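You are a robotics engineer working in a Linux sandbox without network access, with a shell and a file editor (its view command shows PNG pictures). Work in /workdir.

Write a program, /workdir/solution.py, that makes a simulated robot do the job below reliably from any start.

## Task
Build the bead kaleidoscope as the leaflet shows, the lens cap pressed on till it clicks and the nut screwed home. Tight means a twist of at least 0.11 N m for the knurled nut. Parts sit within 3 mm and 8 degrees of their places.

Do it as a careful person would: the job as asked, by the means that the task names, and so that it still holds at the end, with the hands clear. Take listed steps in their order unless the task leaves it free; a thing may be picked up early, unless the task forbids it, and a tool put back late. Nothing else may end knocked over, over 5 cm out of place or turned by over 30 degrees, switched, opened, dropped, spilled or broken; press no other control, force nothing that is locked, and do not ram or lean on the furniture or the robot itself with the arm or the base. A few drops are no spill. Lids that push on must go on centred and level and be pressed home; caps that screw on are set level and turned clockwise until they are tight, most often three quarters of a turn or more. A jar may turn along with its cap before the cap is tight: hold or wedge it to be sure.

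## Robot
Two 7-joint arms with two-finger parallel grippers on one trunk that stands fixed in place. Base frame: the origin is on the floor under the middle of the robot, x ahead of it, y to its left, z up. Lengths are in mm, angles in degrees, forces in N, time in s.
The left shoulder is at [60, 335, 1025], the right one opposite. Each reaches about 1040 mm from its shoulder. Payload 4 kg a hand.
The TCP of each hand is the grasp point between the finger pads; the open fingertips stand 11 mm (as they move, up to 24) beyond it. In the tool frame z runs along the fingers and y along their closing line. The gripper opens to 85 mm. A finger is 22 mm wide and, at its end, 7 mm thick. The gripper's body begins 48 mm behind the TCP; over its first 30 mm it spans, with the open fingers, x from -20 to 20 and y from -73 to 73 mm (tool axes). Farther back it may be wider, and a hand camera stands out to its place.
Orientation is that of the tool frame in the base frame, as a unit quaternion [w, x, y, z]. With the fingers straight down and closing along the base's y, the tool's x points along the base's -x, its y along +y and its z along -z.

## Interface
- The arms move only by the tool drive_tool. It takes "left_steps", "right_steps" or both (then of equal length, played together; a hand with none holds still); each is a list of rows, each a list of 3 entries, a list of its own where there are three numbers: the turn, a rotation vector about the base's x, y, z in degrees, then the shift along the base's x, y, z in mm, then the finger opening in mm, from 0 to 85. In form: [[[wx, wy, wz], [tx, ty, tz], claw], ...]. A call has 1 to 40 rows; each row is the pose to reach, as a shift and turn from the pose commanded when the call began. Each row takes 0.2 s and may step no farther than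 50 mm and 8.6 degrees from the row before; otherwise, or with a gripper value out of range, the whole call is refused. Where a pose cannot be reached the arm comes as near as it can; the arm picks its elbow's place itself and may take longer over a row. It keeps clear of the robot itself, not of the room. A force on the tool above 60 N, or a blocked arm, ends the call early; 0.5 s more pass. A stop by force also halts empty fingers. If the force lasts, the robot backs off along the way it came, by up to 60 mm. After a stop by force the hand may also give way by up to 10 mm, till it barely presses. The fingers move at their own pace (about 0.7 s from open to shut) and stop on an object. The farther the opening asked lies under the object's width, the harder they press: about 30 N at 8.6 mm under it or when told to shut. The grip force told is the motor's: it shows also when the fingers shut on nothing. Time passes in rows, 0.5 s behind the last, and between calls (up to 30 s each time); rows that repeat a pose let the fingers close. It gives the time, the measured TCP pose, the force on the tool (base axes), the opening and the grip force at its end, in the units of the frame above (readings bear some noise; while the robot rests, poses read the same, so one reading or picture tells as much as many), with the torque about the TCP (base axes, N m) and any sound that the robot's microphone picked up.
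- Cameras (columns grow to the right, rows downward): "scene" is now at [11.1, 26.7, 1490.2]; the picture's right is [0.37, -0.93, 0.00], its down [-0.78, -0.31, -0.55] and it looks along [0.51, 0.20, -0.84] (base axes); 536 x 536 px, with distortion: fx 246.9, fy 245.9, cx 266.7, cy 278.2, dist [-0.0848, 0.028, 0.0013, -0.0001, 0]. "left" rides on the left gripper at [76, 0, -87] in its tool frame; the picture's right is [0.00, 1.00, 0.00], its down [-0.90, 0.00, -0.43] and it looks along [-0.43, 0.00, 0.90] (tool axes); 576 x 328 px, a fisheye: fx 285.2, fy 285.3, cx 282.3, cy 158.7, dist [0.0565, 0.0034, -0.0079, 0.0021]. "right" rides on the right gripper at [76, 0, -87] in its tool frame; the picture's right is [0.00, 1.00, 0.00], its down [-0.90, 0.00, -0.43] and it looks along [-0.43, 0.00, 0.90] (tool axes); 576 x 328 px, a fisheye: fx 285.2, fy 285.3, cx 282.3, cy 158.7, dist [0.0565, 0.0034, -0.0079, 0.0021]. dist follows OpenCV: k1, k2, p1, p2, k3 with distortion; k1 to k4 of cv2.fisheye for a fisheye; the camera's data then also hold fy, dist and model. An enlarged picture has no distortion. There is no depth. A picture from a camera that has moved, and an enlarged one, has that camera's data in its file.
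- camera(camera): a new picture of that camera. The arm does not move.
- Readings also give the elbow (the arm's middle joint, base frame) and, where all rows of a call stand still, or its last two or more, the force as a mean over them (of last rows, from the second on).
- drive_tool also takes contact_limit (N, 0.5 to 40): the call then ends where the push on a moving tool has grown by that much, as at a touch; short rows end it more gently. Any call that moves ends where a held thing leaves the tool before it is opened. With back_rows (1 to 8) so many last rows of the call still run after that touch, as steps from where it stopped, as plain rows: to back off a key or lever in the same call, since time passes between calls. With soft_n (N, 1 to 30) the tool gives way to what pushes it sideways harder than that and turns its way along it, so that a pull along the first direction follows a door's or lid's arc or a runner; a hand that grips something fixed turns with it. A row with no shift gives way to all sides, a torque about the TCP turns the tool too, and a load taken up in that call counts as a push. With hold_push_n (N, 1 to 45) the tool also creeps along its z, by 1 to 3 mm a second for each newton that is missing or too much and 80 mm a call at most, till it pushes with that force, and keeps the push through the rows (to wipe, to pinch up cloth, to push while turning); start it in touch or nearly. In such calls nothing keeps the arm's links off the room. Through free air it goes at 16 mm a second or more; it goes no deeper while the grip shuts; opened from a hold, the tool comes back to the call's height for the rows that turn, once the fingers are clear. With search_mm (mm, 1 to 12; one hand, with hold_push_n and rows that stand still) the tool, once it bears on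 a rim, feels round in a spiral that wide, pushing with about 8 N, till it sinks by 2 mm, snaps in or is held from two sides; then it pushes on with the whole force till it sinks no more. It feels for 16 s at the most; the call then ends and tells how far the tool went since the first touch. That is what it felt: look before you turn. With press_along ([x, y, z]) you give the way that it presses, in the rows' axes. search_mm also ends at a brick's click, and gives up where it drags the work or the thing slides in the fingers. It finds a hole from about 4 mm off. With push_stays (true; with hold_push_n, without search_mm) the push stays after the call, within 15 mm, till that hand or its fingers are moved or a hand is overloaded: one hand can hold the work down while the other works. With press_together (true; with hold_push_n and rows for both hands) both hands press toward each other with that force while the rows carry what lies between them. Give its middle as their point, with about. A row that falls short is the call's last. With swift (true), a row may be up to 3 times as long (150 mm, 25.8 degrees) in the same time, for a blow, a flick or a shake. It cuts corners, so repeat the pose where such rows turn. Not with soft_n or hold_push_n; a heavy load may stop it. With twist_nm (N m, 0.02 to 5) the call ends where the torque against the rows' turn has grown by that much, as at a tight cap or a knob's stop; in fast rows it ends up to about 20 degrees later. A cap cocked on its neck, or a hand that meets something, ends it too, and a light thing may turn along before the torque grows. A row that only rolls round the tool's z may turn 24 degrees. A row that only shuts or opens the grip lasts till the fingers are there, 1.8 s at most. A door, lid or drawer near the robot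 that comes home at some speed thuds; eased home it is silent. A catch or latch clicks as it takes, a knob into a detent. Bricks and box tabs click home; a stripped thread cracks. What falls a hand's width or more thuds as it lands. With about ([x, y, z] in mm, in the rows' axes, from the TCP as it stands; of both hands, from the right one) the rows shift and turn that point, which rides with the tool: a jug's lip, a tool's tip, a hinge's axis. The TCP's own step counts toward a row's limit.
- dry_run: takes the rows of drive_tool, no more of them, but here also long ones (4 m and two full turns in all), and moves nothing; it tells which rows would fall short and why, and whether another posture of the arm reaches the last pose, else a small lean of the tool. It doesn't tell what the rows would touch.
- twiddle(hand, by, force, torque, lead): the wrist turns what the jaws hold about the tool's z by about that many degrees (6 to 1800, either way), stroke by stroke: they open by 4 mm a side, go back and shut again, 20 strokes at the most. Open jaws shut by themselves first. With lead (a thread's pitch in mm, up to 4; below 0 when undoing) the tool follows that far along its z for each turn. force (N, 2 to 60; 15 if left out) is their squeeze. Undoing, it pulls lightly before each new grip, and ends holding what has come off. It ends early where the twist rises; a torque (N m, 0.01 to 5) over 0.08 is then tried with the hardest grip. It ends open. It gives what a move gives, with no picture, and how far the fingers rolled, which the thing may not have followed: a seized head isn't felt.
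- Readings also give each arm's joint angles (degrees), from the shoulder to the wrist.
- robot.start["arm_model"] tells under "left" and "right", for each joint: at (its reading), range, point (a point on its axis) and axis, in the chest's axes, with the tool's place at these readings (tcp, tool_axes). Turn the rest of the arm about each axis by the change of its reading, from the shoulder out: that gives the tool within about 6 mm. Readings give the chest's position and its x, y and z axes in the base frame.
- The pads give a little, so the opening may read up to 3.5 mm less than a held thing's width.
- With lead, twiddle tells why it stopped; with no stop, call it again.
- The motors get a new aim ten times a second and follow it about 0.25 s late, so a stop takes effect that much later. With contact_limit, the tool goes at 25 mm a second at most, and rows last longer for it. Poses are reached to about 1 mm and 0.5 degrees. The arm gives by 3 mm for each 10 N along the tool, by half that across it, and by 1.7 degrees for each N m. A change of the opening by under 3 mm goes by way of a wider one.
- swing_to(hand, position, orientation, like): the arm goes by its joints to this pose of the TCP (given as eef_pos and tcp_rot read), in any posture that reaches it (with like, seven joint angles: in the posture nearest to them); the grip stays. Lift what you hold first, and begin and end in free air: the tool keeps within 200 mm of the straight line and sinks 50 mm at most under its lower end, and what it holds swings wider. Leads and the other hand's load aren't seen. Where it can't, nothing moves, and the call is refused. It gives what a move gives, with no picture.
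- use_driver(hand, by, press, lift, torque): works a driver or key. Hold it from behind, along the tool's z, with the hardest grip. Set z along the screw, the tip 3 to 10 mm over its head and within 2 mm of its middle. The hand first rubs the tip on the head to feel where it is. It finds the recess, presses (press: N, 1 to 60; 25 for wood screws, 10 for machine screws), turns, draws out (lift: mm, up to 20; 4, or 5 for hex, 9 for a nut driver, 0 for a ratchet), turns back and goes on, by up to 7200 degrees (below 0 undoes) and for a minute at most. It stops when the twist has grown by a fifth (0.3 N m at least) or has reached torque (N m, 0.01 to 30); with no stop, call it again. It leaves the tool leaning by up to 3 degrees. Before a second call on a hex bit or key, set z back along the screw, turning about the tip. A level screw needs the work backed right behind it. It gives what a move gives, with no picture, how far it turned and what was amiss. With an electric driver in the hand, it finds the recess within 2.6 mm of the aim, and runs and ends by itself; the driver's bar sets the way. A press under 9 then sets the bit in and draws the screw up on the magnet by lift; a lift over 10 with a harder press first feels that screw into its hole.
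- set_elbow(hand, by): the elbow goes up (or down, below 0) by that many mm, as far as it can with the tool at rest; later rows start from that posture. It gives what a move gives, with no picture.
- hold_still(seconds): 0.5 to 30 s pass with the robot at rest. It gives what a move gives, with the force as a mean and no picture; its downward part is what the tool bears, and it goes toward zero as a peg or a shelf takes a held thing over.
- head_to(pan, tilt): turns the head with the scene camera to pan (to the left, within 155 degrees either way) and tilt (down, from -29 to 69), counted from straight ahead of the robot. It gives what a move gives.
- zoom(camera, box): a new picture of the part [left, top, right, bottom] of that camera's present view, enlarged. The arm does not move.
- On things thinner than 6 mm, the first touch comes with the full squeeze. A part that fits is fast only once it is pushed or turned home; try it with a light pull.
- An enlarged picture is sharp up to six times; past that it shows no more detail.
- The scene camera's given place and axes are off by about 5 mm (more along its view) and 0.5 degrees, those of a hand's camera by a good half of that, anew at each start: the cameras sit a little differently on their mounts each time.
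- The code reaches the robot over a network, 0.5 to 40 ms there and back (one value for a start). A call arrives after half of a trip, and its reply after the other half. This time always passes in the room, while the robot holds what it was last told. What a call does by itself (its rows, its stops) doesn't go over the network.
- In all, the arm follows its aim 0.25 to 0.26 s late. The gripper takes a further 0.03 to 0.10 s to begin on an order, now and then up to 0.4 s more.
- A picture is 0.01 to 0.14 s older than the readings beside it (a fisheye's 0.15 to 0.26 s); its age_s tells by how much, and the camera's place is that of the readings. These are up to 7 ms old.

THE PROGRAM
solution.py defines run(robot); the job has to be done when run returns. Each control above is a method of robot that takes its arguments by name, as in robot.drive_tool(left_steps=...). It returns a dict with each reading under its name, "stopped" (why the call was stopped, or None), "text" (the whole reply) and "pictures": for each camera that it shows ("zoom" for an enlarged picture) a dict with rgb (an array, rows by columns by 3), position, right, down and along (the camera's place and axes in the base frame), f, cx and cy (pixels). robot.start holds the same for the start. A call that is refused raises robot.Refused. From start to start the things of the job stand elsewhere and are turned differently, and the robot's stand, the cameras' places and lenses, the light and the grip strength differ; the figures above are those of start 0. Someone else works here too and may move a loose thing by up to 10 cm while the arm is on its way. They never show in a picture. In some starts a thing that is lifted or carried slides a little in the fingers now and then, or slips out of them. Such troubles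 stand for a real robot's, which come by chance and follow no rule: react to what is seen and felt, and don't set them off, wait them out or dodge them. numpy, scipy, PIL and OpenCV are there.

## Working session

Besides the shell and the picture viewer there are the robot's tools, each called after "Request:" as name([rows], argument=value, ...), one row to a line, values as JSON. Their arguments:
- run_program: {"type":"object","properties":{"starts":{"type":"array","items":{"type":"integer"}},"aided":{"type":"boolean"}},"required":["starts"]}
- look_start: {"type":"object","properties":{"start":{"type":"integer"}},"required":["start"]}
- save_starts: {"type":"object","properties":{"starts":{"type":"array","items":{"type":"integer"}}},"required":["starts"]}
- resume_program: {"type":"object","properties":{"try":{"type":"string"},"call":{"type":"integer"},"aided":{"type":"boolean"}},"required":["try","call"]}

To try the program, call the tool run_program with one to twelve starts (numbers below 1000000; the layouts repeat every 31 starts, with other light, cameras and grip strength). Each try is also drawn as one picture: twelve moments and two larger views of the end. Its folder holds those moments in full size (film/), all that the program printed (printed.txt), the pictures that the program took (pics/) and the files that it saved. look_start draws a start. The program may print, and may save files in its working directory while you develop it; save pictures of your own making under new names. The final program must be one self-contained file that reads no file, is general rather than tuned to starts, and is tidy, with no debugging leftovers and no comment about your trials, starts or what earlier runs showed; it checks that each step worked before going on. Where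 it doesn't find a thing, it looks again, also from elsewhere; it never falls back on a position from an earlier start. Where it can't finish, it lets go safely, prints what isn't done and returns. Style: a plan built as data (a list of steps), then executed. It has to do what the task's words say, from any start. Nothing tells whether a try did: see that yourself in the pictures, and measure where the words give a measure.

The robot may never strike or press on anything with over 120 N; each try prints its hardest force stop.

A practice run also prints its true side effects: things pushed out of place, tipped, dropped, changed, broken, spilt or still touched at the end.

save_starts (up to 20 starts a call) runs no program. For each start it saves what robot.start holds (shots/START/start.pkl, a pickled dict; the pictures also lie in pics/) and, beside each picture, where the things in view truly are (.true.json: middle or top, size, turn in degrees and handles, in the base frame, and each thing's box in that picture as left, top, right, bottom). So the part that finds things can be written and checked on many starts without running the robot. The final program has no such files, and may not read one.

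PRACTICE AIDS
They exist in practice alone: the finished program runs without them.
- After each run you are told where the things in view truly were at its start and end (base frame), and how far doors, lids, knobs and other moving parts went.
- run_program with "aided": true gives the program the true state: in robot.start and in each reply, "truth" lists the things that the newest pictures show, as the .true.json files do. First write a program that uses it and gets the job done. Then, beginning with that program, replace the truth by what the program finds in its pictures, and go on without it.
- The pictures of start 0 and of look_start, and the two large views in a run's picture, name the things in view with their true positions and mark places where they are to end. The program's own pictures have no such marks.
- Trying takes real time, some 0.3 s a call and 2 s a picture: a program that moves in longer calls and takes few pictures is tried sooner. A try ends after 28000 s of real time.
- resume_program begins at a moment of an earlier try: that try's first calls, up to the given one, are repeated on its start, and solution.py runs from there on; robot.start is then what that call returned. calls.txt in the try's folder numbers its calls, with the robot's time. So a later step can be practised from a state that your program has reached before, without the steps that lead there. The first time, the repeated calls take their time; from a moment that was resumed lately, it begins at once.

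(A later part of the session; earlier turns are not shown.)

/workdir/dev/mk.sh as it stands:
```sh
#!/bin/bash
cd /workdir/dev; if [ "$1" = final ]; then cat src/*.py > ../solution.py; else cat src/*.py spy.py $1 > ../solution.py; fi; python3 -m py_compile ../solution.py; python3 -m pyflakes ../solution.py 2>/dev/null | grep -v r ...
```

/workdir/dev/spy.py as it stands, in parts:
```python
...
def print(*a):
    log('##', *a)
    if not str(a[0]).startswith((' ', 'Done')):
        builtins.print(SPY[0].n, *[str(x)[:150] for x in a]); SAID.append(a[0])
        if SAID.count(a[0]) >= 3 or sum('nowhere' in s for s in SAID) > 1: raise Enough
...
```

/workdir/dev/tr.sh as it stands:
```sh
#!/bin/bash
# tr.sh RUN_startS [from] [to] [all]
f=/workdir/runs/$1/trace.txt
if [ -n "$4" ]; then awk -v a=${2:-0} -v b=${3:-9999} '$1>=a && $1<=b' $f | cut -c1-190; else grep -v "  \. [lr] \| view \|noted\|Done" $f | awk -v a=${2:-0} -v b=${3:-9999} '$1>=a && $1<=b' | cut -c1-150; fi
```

```bash
cd /workdir/dev; ./tr.sh 030_start22 13 40 all | cut -c1-170; cat > ../solution.py <<'EOF'
def run(robot):
    s = robot.start
    print({k: s[k] for k in ('t', 'stopped', 'left_eef_pos', 'left_contact_force', 'left_joint angles', 'left_elbow', 'left_gripper_width')})
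EOF
```

```text
 13   40   69  . l 19 [510.1, 523.3, 938.5] F [-0.1, 0.5, 0.6] Tz 0.02 w 85.2 0.1 j [ -8  18  10 113  19  27 -43]  
 14   40   79 view 4 look_at_tube
 14   40   79 TUBE [524.2 550.3 729.1] -137 (err, ([-0.1, -1. , -0.9]), -1, tilt, 0)
 15   44   81  . l 9 [516.6, 535.4, 932.1] F [-0.2, -0.2, 0.3] Tz 0.01 w 50.5 0.1 j [  53   58   76  128   38   -2 -106]  
 16   45   82  . l 2 (conta, 6) [517.0, 535.3, 920.9] F [0.5, 0.5, -0.5] Tz 0.04 w 50.5 0.1 j [  53   60   76  129   36   -4 -107]  
 17   45   90 view 5 look_closely
 17   45   90 close True tube [524.8 550.6 729.1] -137 (err, ([ 0.5, -0.7, -0.9]), -1, tilt, 0)
 18   46   91  . l 2 [517.8, 536.0, 915.7] F [-0.3, 0.0, 1.2] Tz 0.02 w 50.5 0.0 j [  52   61   75  128   36   -5 -107]  
 19   54   98  . l 37 (conta, 4) [517.1, 535.1, 804.9] F [0.3, 0.4, -0.5] Tz -0.02 w 50.5 0.1 j [  50   81   68  128   27  -14 -116]  
 20   55  101  . l 2 [517.2, 535.8, 805.1] F [-1.9, 0.5, 0.1] Tz 0.0 w 34.1 25.5 j [  50   80   68  128   27  -13 -116]  
 21   56  103  . l 4 [518.2, 536.2, 814.9] F [0.3, -0.3, -3.9] Tz -0.02 w 34.1 24.9 j [  50   78   69  128   28  -13 -116]  
 21   56  103 TOOK tube p60 l55 t0 y63 [-57.5   0.   52.4] w 34.1
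 22   59  107  . l 13 [517.6, 536.2, 993.6] F [0.0, -0.5, -3.9] Tz -0.02 w 34.1 25.0 j [  56   45   78  125   43    8 -103]  
 23   66  116  . l 28 [639.5, 265.8, 992.4] F [0.3, 0.1, -4.3] Tz 0.02 w 34.1 25.1 j [   5   50   48   85   94 -102  -49]  
 24   73  124  . l 12 (conta, 8) [639.4, 266.2, 824.6] F [0.3, 0.5, -3.9] Tz 0.01 w 34.1 25.1 j [  2  66  42  88  87 -97 -33]  
 25   76  128  . l 26 (conta, 3.0) [639.2, 265.6, 814.3] F [0.3, -0.2, -2.4] Tz 0.01 w 34.1 24.8 j [  2  67  41  88  86 -96 -32] in row 11 (left hand): the force on the t
 26   77  129  . l 2 [639.3, 265.7, 814.4] F [0.9, -0.5, -0.7] Tz 0.03 w 46.7 0.0 j [  2  67  41  87  86 -96 -32]  
 26   77  129 PUT [639.3 265.7 814.4]
 27   79  130  . l 6 [639.1, 265.4, 937.0] F [-0.2, 0.8, -0.5] Tz 0.01 w 46.7 0.1 j [   4   54   45   87   92 -100  -43]  
 28   84  134  . l 22 [615.2, 226.2, 947.0] F [0.6, 0.3, -0.6] Tz -0.04 w 85.1 0.1 j [  65   58   92   96  118  -63 -172]  
 29   92  140  . l 0 [615.0, 226.0, 946.8] F [0.7, 0.0, 0.0] Tz 0.0 w 85.1 0.0 j [ 29  28  13  95  18  41 -57]  
 30   93  142  . l 2 [614.9, 225.6, 947.6] F [-0.4, -0.6, -0.4] Tz -0.01 w 85.1 0.1 j [ 28  28  12  95  18  40 -56]  
 31   93  150 view 6 look_at_tube
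 31   93  150 TUBE [644.  249.3 738.1] 88 (err, ([ 0. ,  0.2, -0.9]), 0, tilt, 0)
 32   94  151  . l 2 [614.8, 225.6, 947.4] F [0.1, -0.3, -0.2] Tz 0.0 w 85.1 0.1 j [ 28  28  12  95  18  40 -56]  
 33   94  158 view 7 look_at_tube
 33   94  158 TUBE [643.8 249.5 738.1] 88 (err, ([-0.1,  0.3, -0.9]), 0, tilt, 0)
 34   98  160  . l 14 [643.7, 246.4, 930.4] F [0.5, -0.3, 0.9] Tz 0.04 w 50.2 0.1 j [ 26  46  23  62  -2  76 -96]  
 35   99  162  . l 2 (conta, 6) [643.7, 246.4, 934.6] F [0.4, -0.4, 0.2] Tz 0.04 w 50.2 0.1 j [ 26  46  23  61  -2  77 -96]  
 36   99  169 view 8 look_closely
 36   99  170 close True tube [643.9 249.5 738.1] 88 (err, ([-0. ,  0.3, -0.9]), 0, tilt, 0)
 37  100  170  . l 2 [643.9, 246.5, 928.3] F [0.0, 0.4, -0.2] Tz 0.02 w 50.2 0.0 j [ 26  47  23  62  -2  76 -96]  
 38  106  173  . l 28 (conta, 4) [644.6, 246.6, 847.6] F [0.4, -0.4, 0.2] Tz 0.01 w 50.2 0.1 j [ 26  52  23  68  -3  65 -98]  
 39  107  176  . l 2 [643.9, 246.8, 847.6] F [-1.1, -0.3, -0.1] Tz 0.0 w 34.4 25.8 j [ 26  51  23  68  -3  65 -98]  
 40  108  177  . l 4 [642.9, 247.0, 857.1] F [0.3, 0.6, -4.2] Tz 0.02 w 34.4 27.0 j [ 26  51  23  68  -3  66 -98]  
 40  108  177 TOOK tube p15 l84 t0 y87 [-25.4   0.  106.6] w 34.4
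```

Request:
resume_program(try="runs/029_start22", call=30, aided=true)

```text
start 22: the program ran to its end; ended at 91 s after 0 calls; force stops 0; side effects: none; picture: runs/031_start22/film.png
truly, at the start (base frame, mm): kaleidoscope tube middle [523.0, 550.0, 808.0], turned -136.0 degrees; mirror prism middle [654.0, 482.0, 778.0], turned -124.0 degrees; spacer collar middle [588.0, 378.0, 746.0], turned 146.0 degrees; blue bead wheel middle [775.0, 281.0, 747.0], turned -135.0 degrees; red bead wheel middle [711.0, 169.0, 747.0], turned -39.0 degrees; lens cap middle [786.0, 105.0, 745.0], turned -38.0 degrees; knurled nut middle [653.0, 327.0, 746.0], turned -31.0 degrees
truly, at the end (base frame, mm): kaleidoscope tube middle [645.0, 251.0, 817.0], turned 87.0 degrees; mirror prism middle [654.0, 482.0, 778.0], turned -124.0 degrees; spacer collar middle [588.0, 378.0, 746.0], turned 146.0 degrees; blue bead wheel middle [775.0, 281.0, 747.0], turned -135.0 degrees; red bead wheel middle [711.0, 169.0, 747.0], turned -39.0 degrees; lens cap middle [786.0, 105.0, 745.0], turned -38.0 degrees; knurled nut middle [653.0, 327.0, 746.0], turned -31.0 degrees; blue bead board middle [707.0, 276.0, 742.0], turned -45.0 degrees; kaleidoscope leaflet middle [834.0, 550.0, 863.0], turned -51.0 degrees
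{'t': 91.5, 'stopped': None, 'left_eef_pos': [615.5, 226.7, 948.3], 'left_contact_force': [-1.0, 0.6, 0.3], 'left_joint angles': [28.6, 28.2, 12.6, 94.4, 17.7, 40.7, -56.1], 'left_elbow': [238.3, 239.5, 1396.7], 'left_gripper_width': 85.2}
```

```bash
cd /workdir/dev && ./mk.sh final; md5sum /workdir/solution.py /workdir/dev/final_A.py; wc /workdir/solution.py; ls /workdir/runs | tail -20
```

```text
d35a22b2f3fae334e628986cf15cd2d8  /workdir/solution.py
d35a22b2f3fae334e628986cf15cd2d8  /workdir/dev/final_A.py
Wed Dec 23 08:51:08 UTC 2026
 1630  8911 77373 /workdir/solution.py
027_start79
027_start80
027_start81
027_start93
027_start94
027_start95
028_start77
029_start20
029_start21
029_start22
029_start23
029_start24
029_start25
029_start26
029_start27
029_start28
029_start29
029_start30
030_start22
031_start22
```

```bash
cd /workdir && sed -n 1,420p solution.py
```

```text
"""Build the bead kaleidoscope: prism, lens cap, collar, blue wheel, red wheel and nut go onto the tube.

Every part is found and measured by fitting its known outline to enlarged pictures of the left hand's camera.
The steps are listed in PLAN at the end; each has a check and is tried again after a mishap.
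Lengths are in mm, angles in degrees, forces in N and twists in N m.
"""
from copy import copy
from dataclasses import dataclass
from functools import lru_cache
from itertools import product

import cv2
import numpy as np
from scipy.optimize import minimize
from scipy.spatial.transform import Rotation

UP = np.array([0.0, 0.0, 1.0])


class Trouble(Exception):
    """A step did not work out; it may be tried again."""


# ---------------------------------------------------------------- geometry

def heading(yaw):
    return np.array([np.cos(np.radians(yaw)), np.sin(np.radians(yaw)), 0.0])


def bearing(vector):
    return float(np.degrees(np.arctan2(vector[1], vector[0])))


def wrap(angle, period=360.0):
    return (angle + period / 2) % period - period / 2


def turn(vector):
    """Rotation matrix of a rotation vector in degrees."""
    return cv2.Rodrigues(np.radians(np.asarray(vector, float)))[0]


def turn_of(matrix):
    return Rotation.from_matrix(matrix).as_rotvec(degrees=True)


def unit(vector):
    return vector / np.linalg.norm(vector, axis=-1, keepdims=True)


def flat(vector):
    """Length in the horizontal plane."""
    return np.linalg.norm(np.asarray(vector)[..., :2], axis=-1)


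def tool_frame(yaw, pitch):
    """Fingers down, leaning toward yaw by pitch, the camera on that side."""
    ahead = heading(yaw)
    c, s = np.cos(np.radians(pitch)), np.sin(np.radians(pitch))
    x, z = c * ahead + s * UP, s * ahead - c * UP
    return np.stack([x, np.cross(z, x), z], axis=1)


@dataclass
class Pose:
    """A place and three axes. A part's place is the middle of its underside."""
    at: np.ndarray
    axes: np.ndarray

    def __call__(self, points):
        return np.asarray(points, float) @ self.axes.T + self.at

    def __mul__(self, other):
        return Pose(self(other.at), self.axes @ other.axes)

    def inverse(self):
        return Pose(-self.axes.T @ self.at, self.axes.T)

    def shifted(self, by):
        return Pose(self.at + by, self.axes)

    def turned(self, angle, pivot):
        """Turned anticlockwise about the upright axis through pivot."""
        axes = turn([0, 0, angle])
        return Pose(pivot + axes @ (self.at - pivot), axes @ self.axes)

    @property
    def yaw(self):
        return bearing(self.axes[:, 0])

    @property
    def tilt(self):
        return float(np.degrees(np.arccos(np.clip(self.axes[2, 2], -1, 1))))


def standing(at, yaw=0.0):
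    return Pose(np.array(at, float), turn([0, 0, yaw]))


def tool_yaw(tool):
    return bearing(tool.axes[:, 1]) + 90


def angle_between(one, other):
    return float(np.linalg.norm(turn_of(one.axes @ other.axes.T)))


# ---------------------------------------------------------------- pictures

FAINT_EDGE = 3.0


class Outline:
    """Points along a thing's visible edges, with each edge's direction."""

    def __init__(self, points, along):
        self.points, self.along = np.asarray(points, float), np.asarray(along, float)

    def __add__(self, other):
        return Outline(np.vstack([self.points, other.points]), np.vstack([self.along, other.along]))

    def placed(self, pose):
        return Outline(pose(self.points), self.along @ pose.axes.T)

    def where(self, keep):
        return Outline(self.points[keep], self.along[keep])


def rings(*circles, x=0.0, count=72):
    """Level circles, each given as (radius, height), round an upright axis."""
    angle = np.linspace(0, 2 * np.pi, count, endpoint=False)
    out = np.stack([np.cos(angle), np.sin(angle), 0 * angle], axis=1)
    return Outline(np.vstack([r * out + [x, 0, z] for r, z in circles]),
                   np.vstack([np.cross(UP, out)] * len(circles)))


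def lines(*segments, count=16):
    share = np.linspace(0.06, 0.94, count)[:, None]
    ends = np.array(segments, float)
    return Outline(np.vstack([a + share * (b - a) for a, b in ends]),
                   np.repeat(unit(ends[:, 1] - ends[:, 0]), count, axis=0))


def polygon(corners, count=16):
    return lines(*zip(corners, np.roll(corners, 1, axis=0)), count=count)


def flanks(camera, x, radius, bottom, top):
    """The two lines that bound an upright cylinder as seen from camera."""
    aside = radius * heading(bearing(camera - [x, 0, 0]) + 90)
    return lines(*(([x, 0, bottom] + side * aside, [x, 0, top] + side * aside) for side in (1, -1)), count=30)


def lying_cylinder(radius, height, sides, ends):
    """What shows from above of a cylinder that lies along x: its sides from one x to another, and its ends."""
    angle = np.linspace(0.25, np.pi - 0.25, int(2.5 * radius))
    out = np.stack([0 * angle, np.cos(angle), np.sin(angle)], axis=1)
    straight = lines(*([[x, y, height] for x in sides] for y in (radius, -radius)), count=int(2 * np.ptp(sides)))
    return sum((Outline([x, 0, height] + 0.96 * radius * out, np.cross([1, 0, 0], out)) for x in ends), straight)


def edge_tensor(image, blur):
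    """Per pixel: the colour gradient as a vector of doubled angle, and its squared size."""
    smooth = cv2.GaussianBlur(image, (0, 0), blur)
    gx = cv2.Sobel(smooth, cv2.CV_32F, 1, 0, scale=blur / 8)
    gy = cv2.Sobel(smooth, cv2.CV_32F, 0, 1, scale=blur / 8)
    over_colours = np.ones((1, 3), np.float32)
    return np.dstack([cv2.transform(term, over_colours)
                      for term in (gx * gx - gy * gy, 2 * gx * gy, gx * gx + gy * gy)])


def pick_pixels(image, pixels):
    """Interpolated values at (column, row) places; zero outside the picture."""
    pixels = np.asarray(pixels, np.float32)
    grid = pixels if pixels.ndim == 3 else pixels[None]
    values = cv2.remap(image, grid, None, cv2.INTER_LINEAR, borderMode=cv2.BORDER_CONSTANT)
    return values if pixels.ndim == 3 else values[0]


def level_grid(pose, half, step):
    """Points of a level rectangle about a pose; rows run along its y, columns along its x."""
    xs, ys = (np.arange(-h, h + step / 2, step) for h in np.broadcast_to(half, 2))
    x, y = np.meshgrid(xs, ys)
    return pose(np.dstack([x, y, 0 * x]))


def given_pose(picture):
    axes = np.stack([picture["right"], picture["down"], picture["along"]], axis=1)
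    return Pose(np.array(picture["position"], float), Rotation.from_matrix(axes).as_matrix())


class View:
    """A picture with the pose of the camera that took it."""

    def __init__(self, picture, pose=None):
        self.lens = picture
        self.rgb = picture["rgb"].astype(np.float32)
        self.pose = pose or given_pose(picture)
        self.tensors = {}
        self.clear = cv2.erode(np.ones(self.rgb.shape[:2], np.float32), np.ones((9, 9)), borderValue=0)

    def project(self, points):
        local = (np.asarray(points, float) - self.pose.at) @ self.pose.axes
        depth = np.maximum(local[..., 2], 1e-3)
        x, y = local[..., 0] / depth, local[..., 1] / depth
        lens, k = self.lens, self.lens.get("dist")
        if lens.get("model") == "fisheye":
            radius = np.hypot(x, y) + 1e-12
            angle = np.arctan(radius)
            scale = angle * np.polyval([k[3], k[2], k[1], k[0], 1], angle ** 2) / radius
            x, y = x * scale, y * scale
        elif k is not None:
            r2 = x * x + y * y
            scale = np.polyval([k[4], k[1], k[0], 1], r2)
            x, y = (x * scale + 2 * k[2] * x * y + k[3] * (r2 + 2 * x * x),
                    y * scale + k[2] * (r2 + 2 * y * y) + 2 * k[3] * x * y)
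        return np.stack([lens["cx"] + lens["f"] * x, lens["cy"] + lens.get("fy", lens["f"]) * y], axis=-1) - 0.5

    def onto_level(self, points, height):
        """Where the lines of sight through these points cross a height."""
        rays = points - self.pose.at
        return self.pose.at + rays * (height - self.pose.at[2]) / rays[..., 2:]

    def pixel_size(self, point):
        return float((point - self.pose.at) @ self.pose.axes[:, 2]) / self.lens["f"]

    def colours(self, points):
        return pick_pixels(self.rgb, self.project(points))

    def hide(self, corners):
        """From now on, disregard what lies behind this convex body."""
        cv2.fillConvexPoly(self.clear, cv2.convexHull(self.project(corners).astype(np.int32)), 0)

    def without(self, corners):
        other = copy(self)
        other.clear = self.clear.copy()
        other.hide(corners)
        return other

    def shows(self, points):
        return pick_pixels(self.clear, self.project(points))

    def edges_on(self, outline, blur):
        """For each outline point: squared gradient across the outline, and in all. blur is in mm."""
        blur = max(0.8, round(2.5 * blur / self.pixel_size(outline.points.mean(axis=0))) / 2.5)
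        if blur not in self.tensors:
            self.tensors[blur] = edge_tensor(self.rgb, blur)
        pixels = self.project(outline.points)
        dx, dy = unit(self.project(outline.points + 0.1 * outline.along) - pixels).T
        c, s, size = pick_pixels(self.tensors[blur], pixels).T
        return np.maximum(size - c * (dx * dx - dy * dy) - s * 2 * dx * dy, 0) / 2, size

    def evidence(self, outline, blur):
        """Each point of the outline that lies on an edge counts up to 1; clutter cancels out."""
        across, size = self.edges_on(outline, blur)
        return float(self.shows(outline.points) @ ((2 * across - size) / (size + FAINT_EDGE ** 2)))

    def match(self, outline, blur=0.3):
        """The share of the outline, as far as it shows, that the picture bears out."""
        return self.evidence(outline, blur) / max(self.shows(outline.points).sum(), len(outline.points) / 2)

    def search(self, outline, yaws, middle, half, count):
        """The best few level poses of an outline within half mm of middle, best first."""
        if half > 50 and np.ptp(outline.points[:, 2]) > 3:      # its look changes across the picture
            tiles = level_grid(standing(middle), 40 * (half // 40), 80).reshape(-1, 3)
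            return [pose for tile in tiles for pose in self.search(outline, yaws, tile, 42, 2)]
        level = outline.points[:, 2].mean() * UP
        step = max(0.45, self.pixel_size(middle + level))
        edge = int(flat(outline.points).max() * 1.15 / step) + 2
        grid = level_grid(standing(middle + level), step * (int(half / step) + edge), step)
        c, s, size = cv2.split(edge_tensor(self.colours(grid), 1.2))
        weight = self.shows(grid) / (size + FAINT_EDGE ** 2)
        fields, scores = (c * weight, s * weight), []
        for yaw in yaws:
            placed = outline.placed(standing(middle, yaw))
            spots, onward = (self.onto_level(placed.points + t * placed.along, grid[0, 0, 2]) for t in (0, 0.1))
            columns, rows = np.clip(np.round((spots - middle)[:, :2] / step).astype(int) + edge, 0, 2 * edge).T
            dx, dy = unit(onward - spots)[:, :2].T
            kernels = np.zeros((2, 2 * edge + 1, 2 * edge + 1), np.float32)
            np.add.at(kernels, (0, rows, columns), dy * dy - dx * dx)
            np.add.at(kernels, (1, rows, columns), -2 * dx * dy)
            scores.append(sum(cv2.matchTemplate(*pair, cv2.TM_CCORR) for pair in zip(fields, kernels)))
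        score, which = np.max(scores, axis=0) / len(outline.points), np.argmax(scores, axis=0)
        found = []
        while len(found) < count and score.max() > 0.25:
            row, column = np.unravel_index(score.argmax(), score.shape)
            found.append(standing(grid[row + edge, column + edge] - level, yaws[which[row, column]]))
            cv2.circle(score, (int(column), int(row)), int(8 / step), -1, -1)
        return found


def fit(views, outline, pose, free="xy", blurs=(0.6, 0.3, 0.15)):
    """The pose at which the outline lies best on the edges in these views. free names shifts
    (x, y, z) and turns (a, b about x, y; c about z); blurs are in mm, from coarse to fine."""
    index = ["xyzabc".index(name) for name in free]
    pivot = outline.points.mean(axis=0)
    degrees = np.degrees(1 / np.linalg.norm(outline.points - pivot, axis=1).mean())
    for blur in blurs:
        start, middle = pose, pose(pivot)
        shown = [view.shows(pose(outline.points)) for view in views]
        sight = unit(middle - np.mean([view.pose.at for view in views], axis=0))
        ways = np.stack([[1, 0, 0], [0, 1, 0], 4 * sight], axis=1)

        def posed(values):
            change = np.zeros(6)
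            change[index] = values
            axes = turn(degrees * change[3:]) @ start.axes
            return Pose(middle + ways @ change[:3] - axes @ pivot, axes)

        def misfit(values):
            placed = outline.placed(posed(values))
            return -sum(np.mean(part * view.edges_on(placed, blur)[0] ** 0.25) for view, part in zip(views, shown))

        step = max(blur, views[0].pixel_size(middle))
        pose = posed(minimize(misfit, np.zeros(len(index)), method="Nelder-Mead",
                              options={"initial_simplex": step * np.eye(len(index) + 1, len(index), -1),
                                       "xatol": step / 15, "fatol": 2e-3}).x)
    return pose


def nudge(view, outline, pose, span):
    """The pose shifted level, by up to span mm, to where the outline matches best."""
    shifts = level_grid(standing([0, 0, 0]), span, 0.8).reshape(-1, 3)
    return max((pose.shifted(by) for by in shifts), key=lambda there: view.match(outline.placed(there), 0.5))


# The hand camera as it is built, and the edges of the open finger pads, in the tool frame.
MOUNT = Pose(np.array([76.3, 0.0, -86.4]), turn([0, 0, 90]) @ turn([-25.5, 0, 0]))
PAD_EDGES = [((11, 49.55, -26), (11, 49.55, 7)), ((11, 44.35, -26), (11, 44.35, 7)),
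             ((10.5, 44.5, 8.5), (10.5, 49.5, 8.5)), ((11, 44.5, -26.5), (11, 49.5, -26.5)),
             ((-7, 42.75, 11), (7, 42.75, 11)), ((-11, 42.8, -22), (-11, 42.8, 6))]
PADS = lines(*PAD_EDGES, *(np.array(PAD_EDGES) * [1, -1, 1]))


def measure_mount(picture):
    """Where the camera really sits on the hand, from how it sees the open fingers."""
    view = View(picture, MOUNT)
    steps = np.arange(-6, 6.1, 0.75)
    guesses = [standing(MOUNT.axes @ [x, y, z]) for x in steps for y in steps for z in (-4, 0, 4)]
    pads = max(guesses, key=lambda pose: view.match(PADS.placed(pose), 0.55))
    return fit([view], PADS, pads, "xyz", (0.6, 0.3)).inverse() * MOUNT


# ---------------------------------------------------------------- the bead board

DESK_HEIGHT = 740.0                  # of any desk, roughly; the views of the board then tell it exactly
FELT_HALF = np.array([243.0, 123.0])
RIM_WIDTH, RIM_HEIGHT = 7.0, 3.5
FELT_OVER_DESK = 9.0
FELT_EDGE = polygon([[*(FELT_HALF * sign), 3] for sign in ((1, 1), (-1, 1), (-1, -1), (1, -1))], count=80)


def blueness(rgb):
    return (rgb[..., 2] - rgb[..., 0]) / (rgb.sum(axis=-1) + 30.0)


def find_board(view):
    """The board's pose (x along it, y away from the robot): the rectangle of its size
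    that is most blue against its surround. None if there is no such thing in view."""
    step = 5.0
    grid = level_grid(standing([650, 100, DESK_HEIGHT]), (600, 900), step)
    blue = blueness(view.colours(grid))
    patch = level_grid(standing([0, 0, 0]), 320, step)
    best, board = 0.09, None
    for yaw in np.arange(0, 180, 2.0):
        beyond = (np.abs(patch @ turn([0, 0, yaw]))[..., :2] - FELT_HALF).max(axis=2)
        inside, around = (beyond < 0) & (beyond > -40), (beyond >= 0) & (beyond < 30)
        contrast = cv2.filter2D(blue, -1, inside / inside.sum() - around / around.sum())
        if contrast.max() > best:
            at = grid.reshape(-1, 3)[contrast.argmax()]
            best, board = contrast.max(), standing(at, yaw if heading(yaw + 90) @ at > 0 else yaw - 180)
    return board


# ---------------------------------------------------------------- the parts

AXLE_OFFSET, AXLE_HEIGHT = 28.6, 157.0
MOUTH_HEIGHT, BOSS_HEIGHT = 99.0, 97.0
PRISM_LENGTH = 78.0


def triangle(radius, height):
    return polygon([radius * heading(yaw) + height * UP for yaw in (0, 120, 240)])


def colour_between(view, pose, inner, outer, height):
    """Mean colour of what shows of a level annulus."""
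    points = pose(rings(*((r, height) for r in np.linspace(inner, outer, 6))).points)
    return np.average(view.colours(points), axis=0, weights=view.shows(points) + 1e-6)


def is_brass(colour):
    return blueness(colour) < -0.05 and colour[1] > 0.6 * colour[0] or colour.min() > 200      # or white with glare


def plain_grey(view, pose):
    colours = view.colours(pose(rings((2, PRISM_LENGTH), (4, PRISM_LENGTH)).points))
    return abs(blueness(colours.mean(axis=0))) < 0.22 and colours.std(axis=0).mean() < 30


def white_in_brass(view, pose):
    lens, rim = colour_between(view, pose, 0, 11, 12), colour_between(view, pose, 15, 19, 12)
    return is_brass(rim) and lens[2] > min(rim[2] + 15, 200)


def white_with_hole(view, pose):
    face, hole = colour_between(view, pose, 4.6, 5.6, 14), colour_between(view, pose, 0, 2, 14)
    return abs(blueness(face)) < 0.16 and hole.sum() < 0.9 * face.sum()


def blue_beads(view, pose):
    red, green, blue = colour_between(view, pose, 18, 33, 6)
    return red < 0.9 * min(green, blue)


def red_beads(view, pose):
    red, green, _ = colour_between(view, pose, 18, 33, 6)
    return red > 1.25 * green
```

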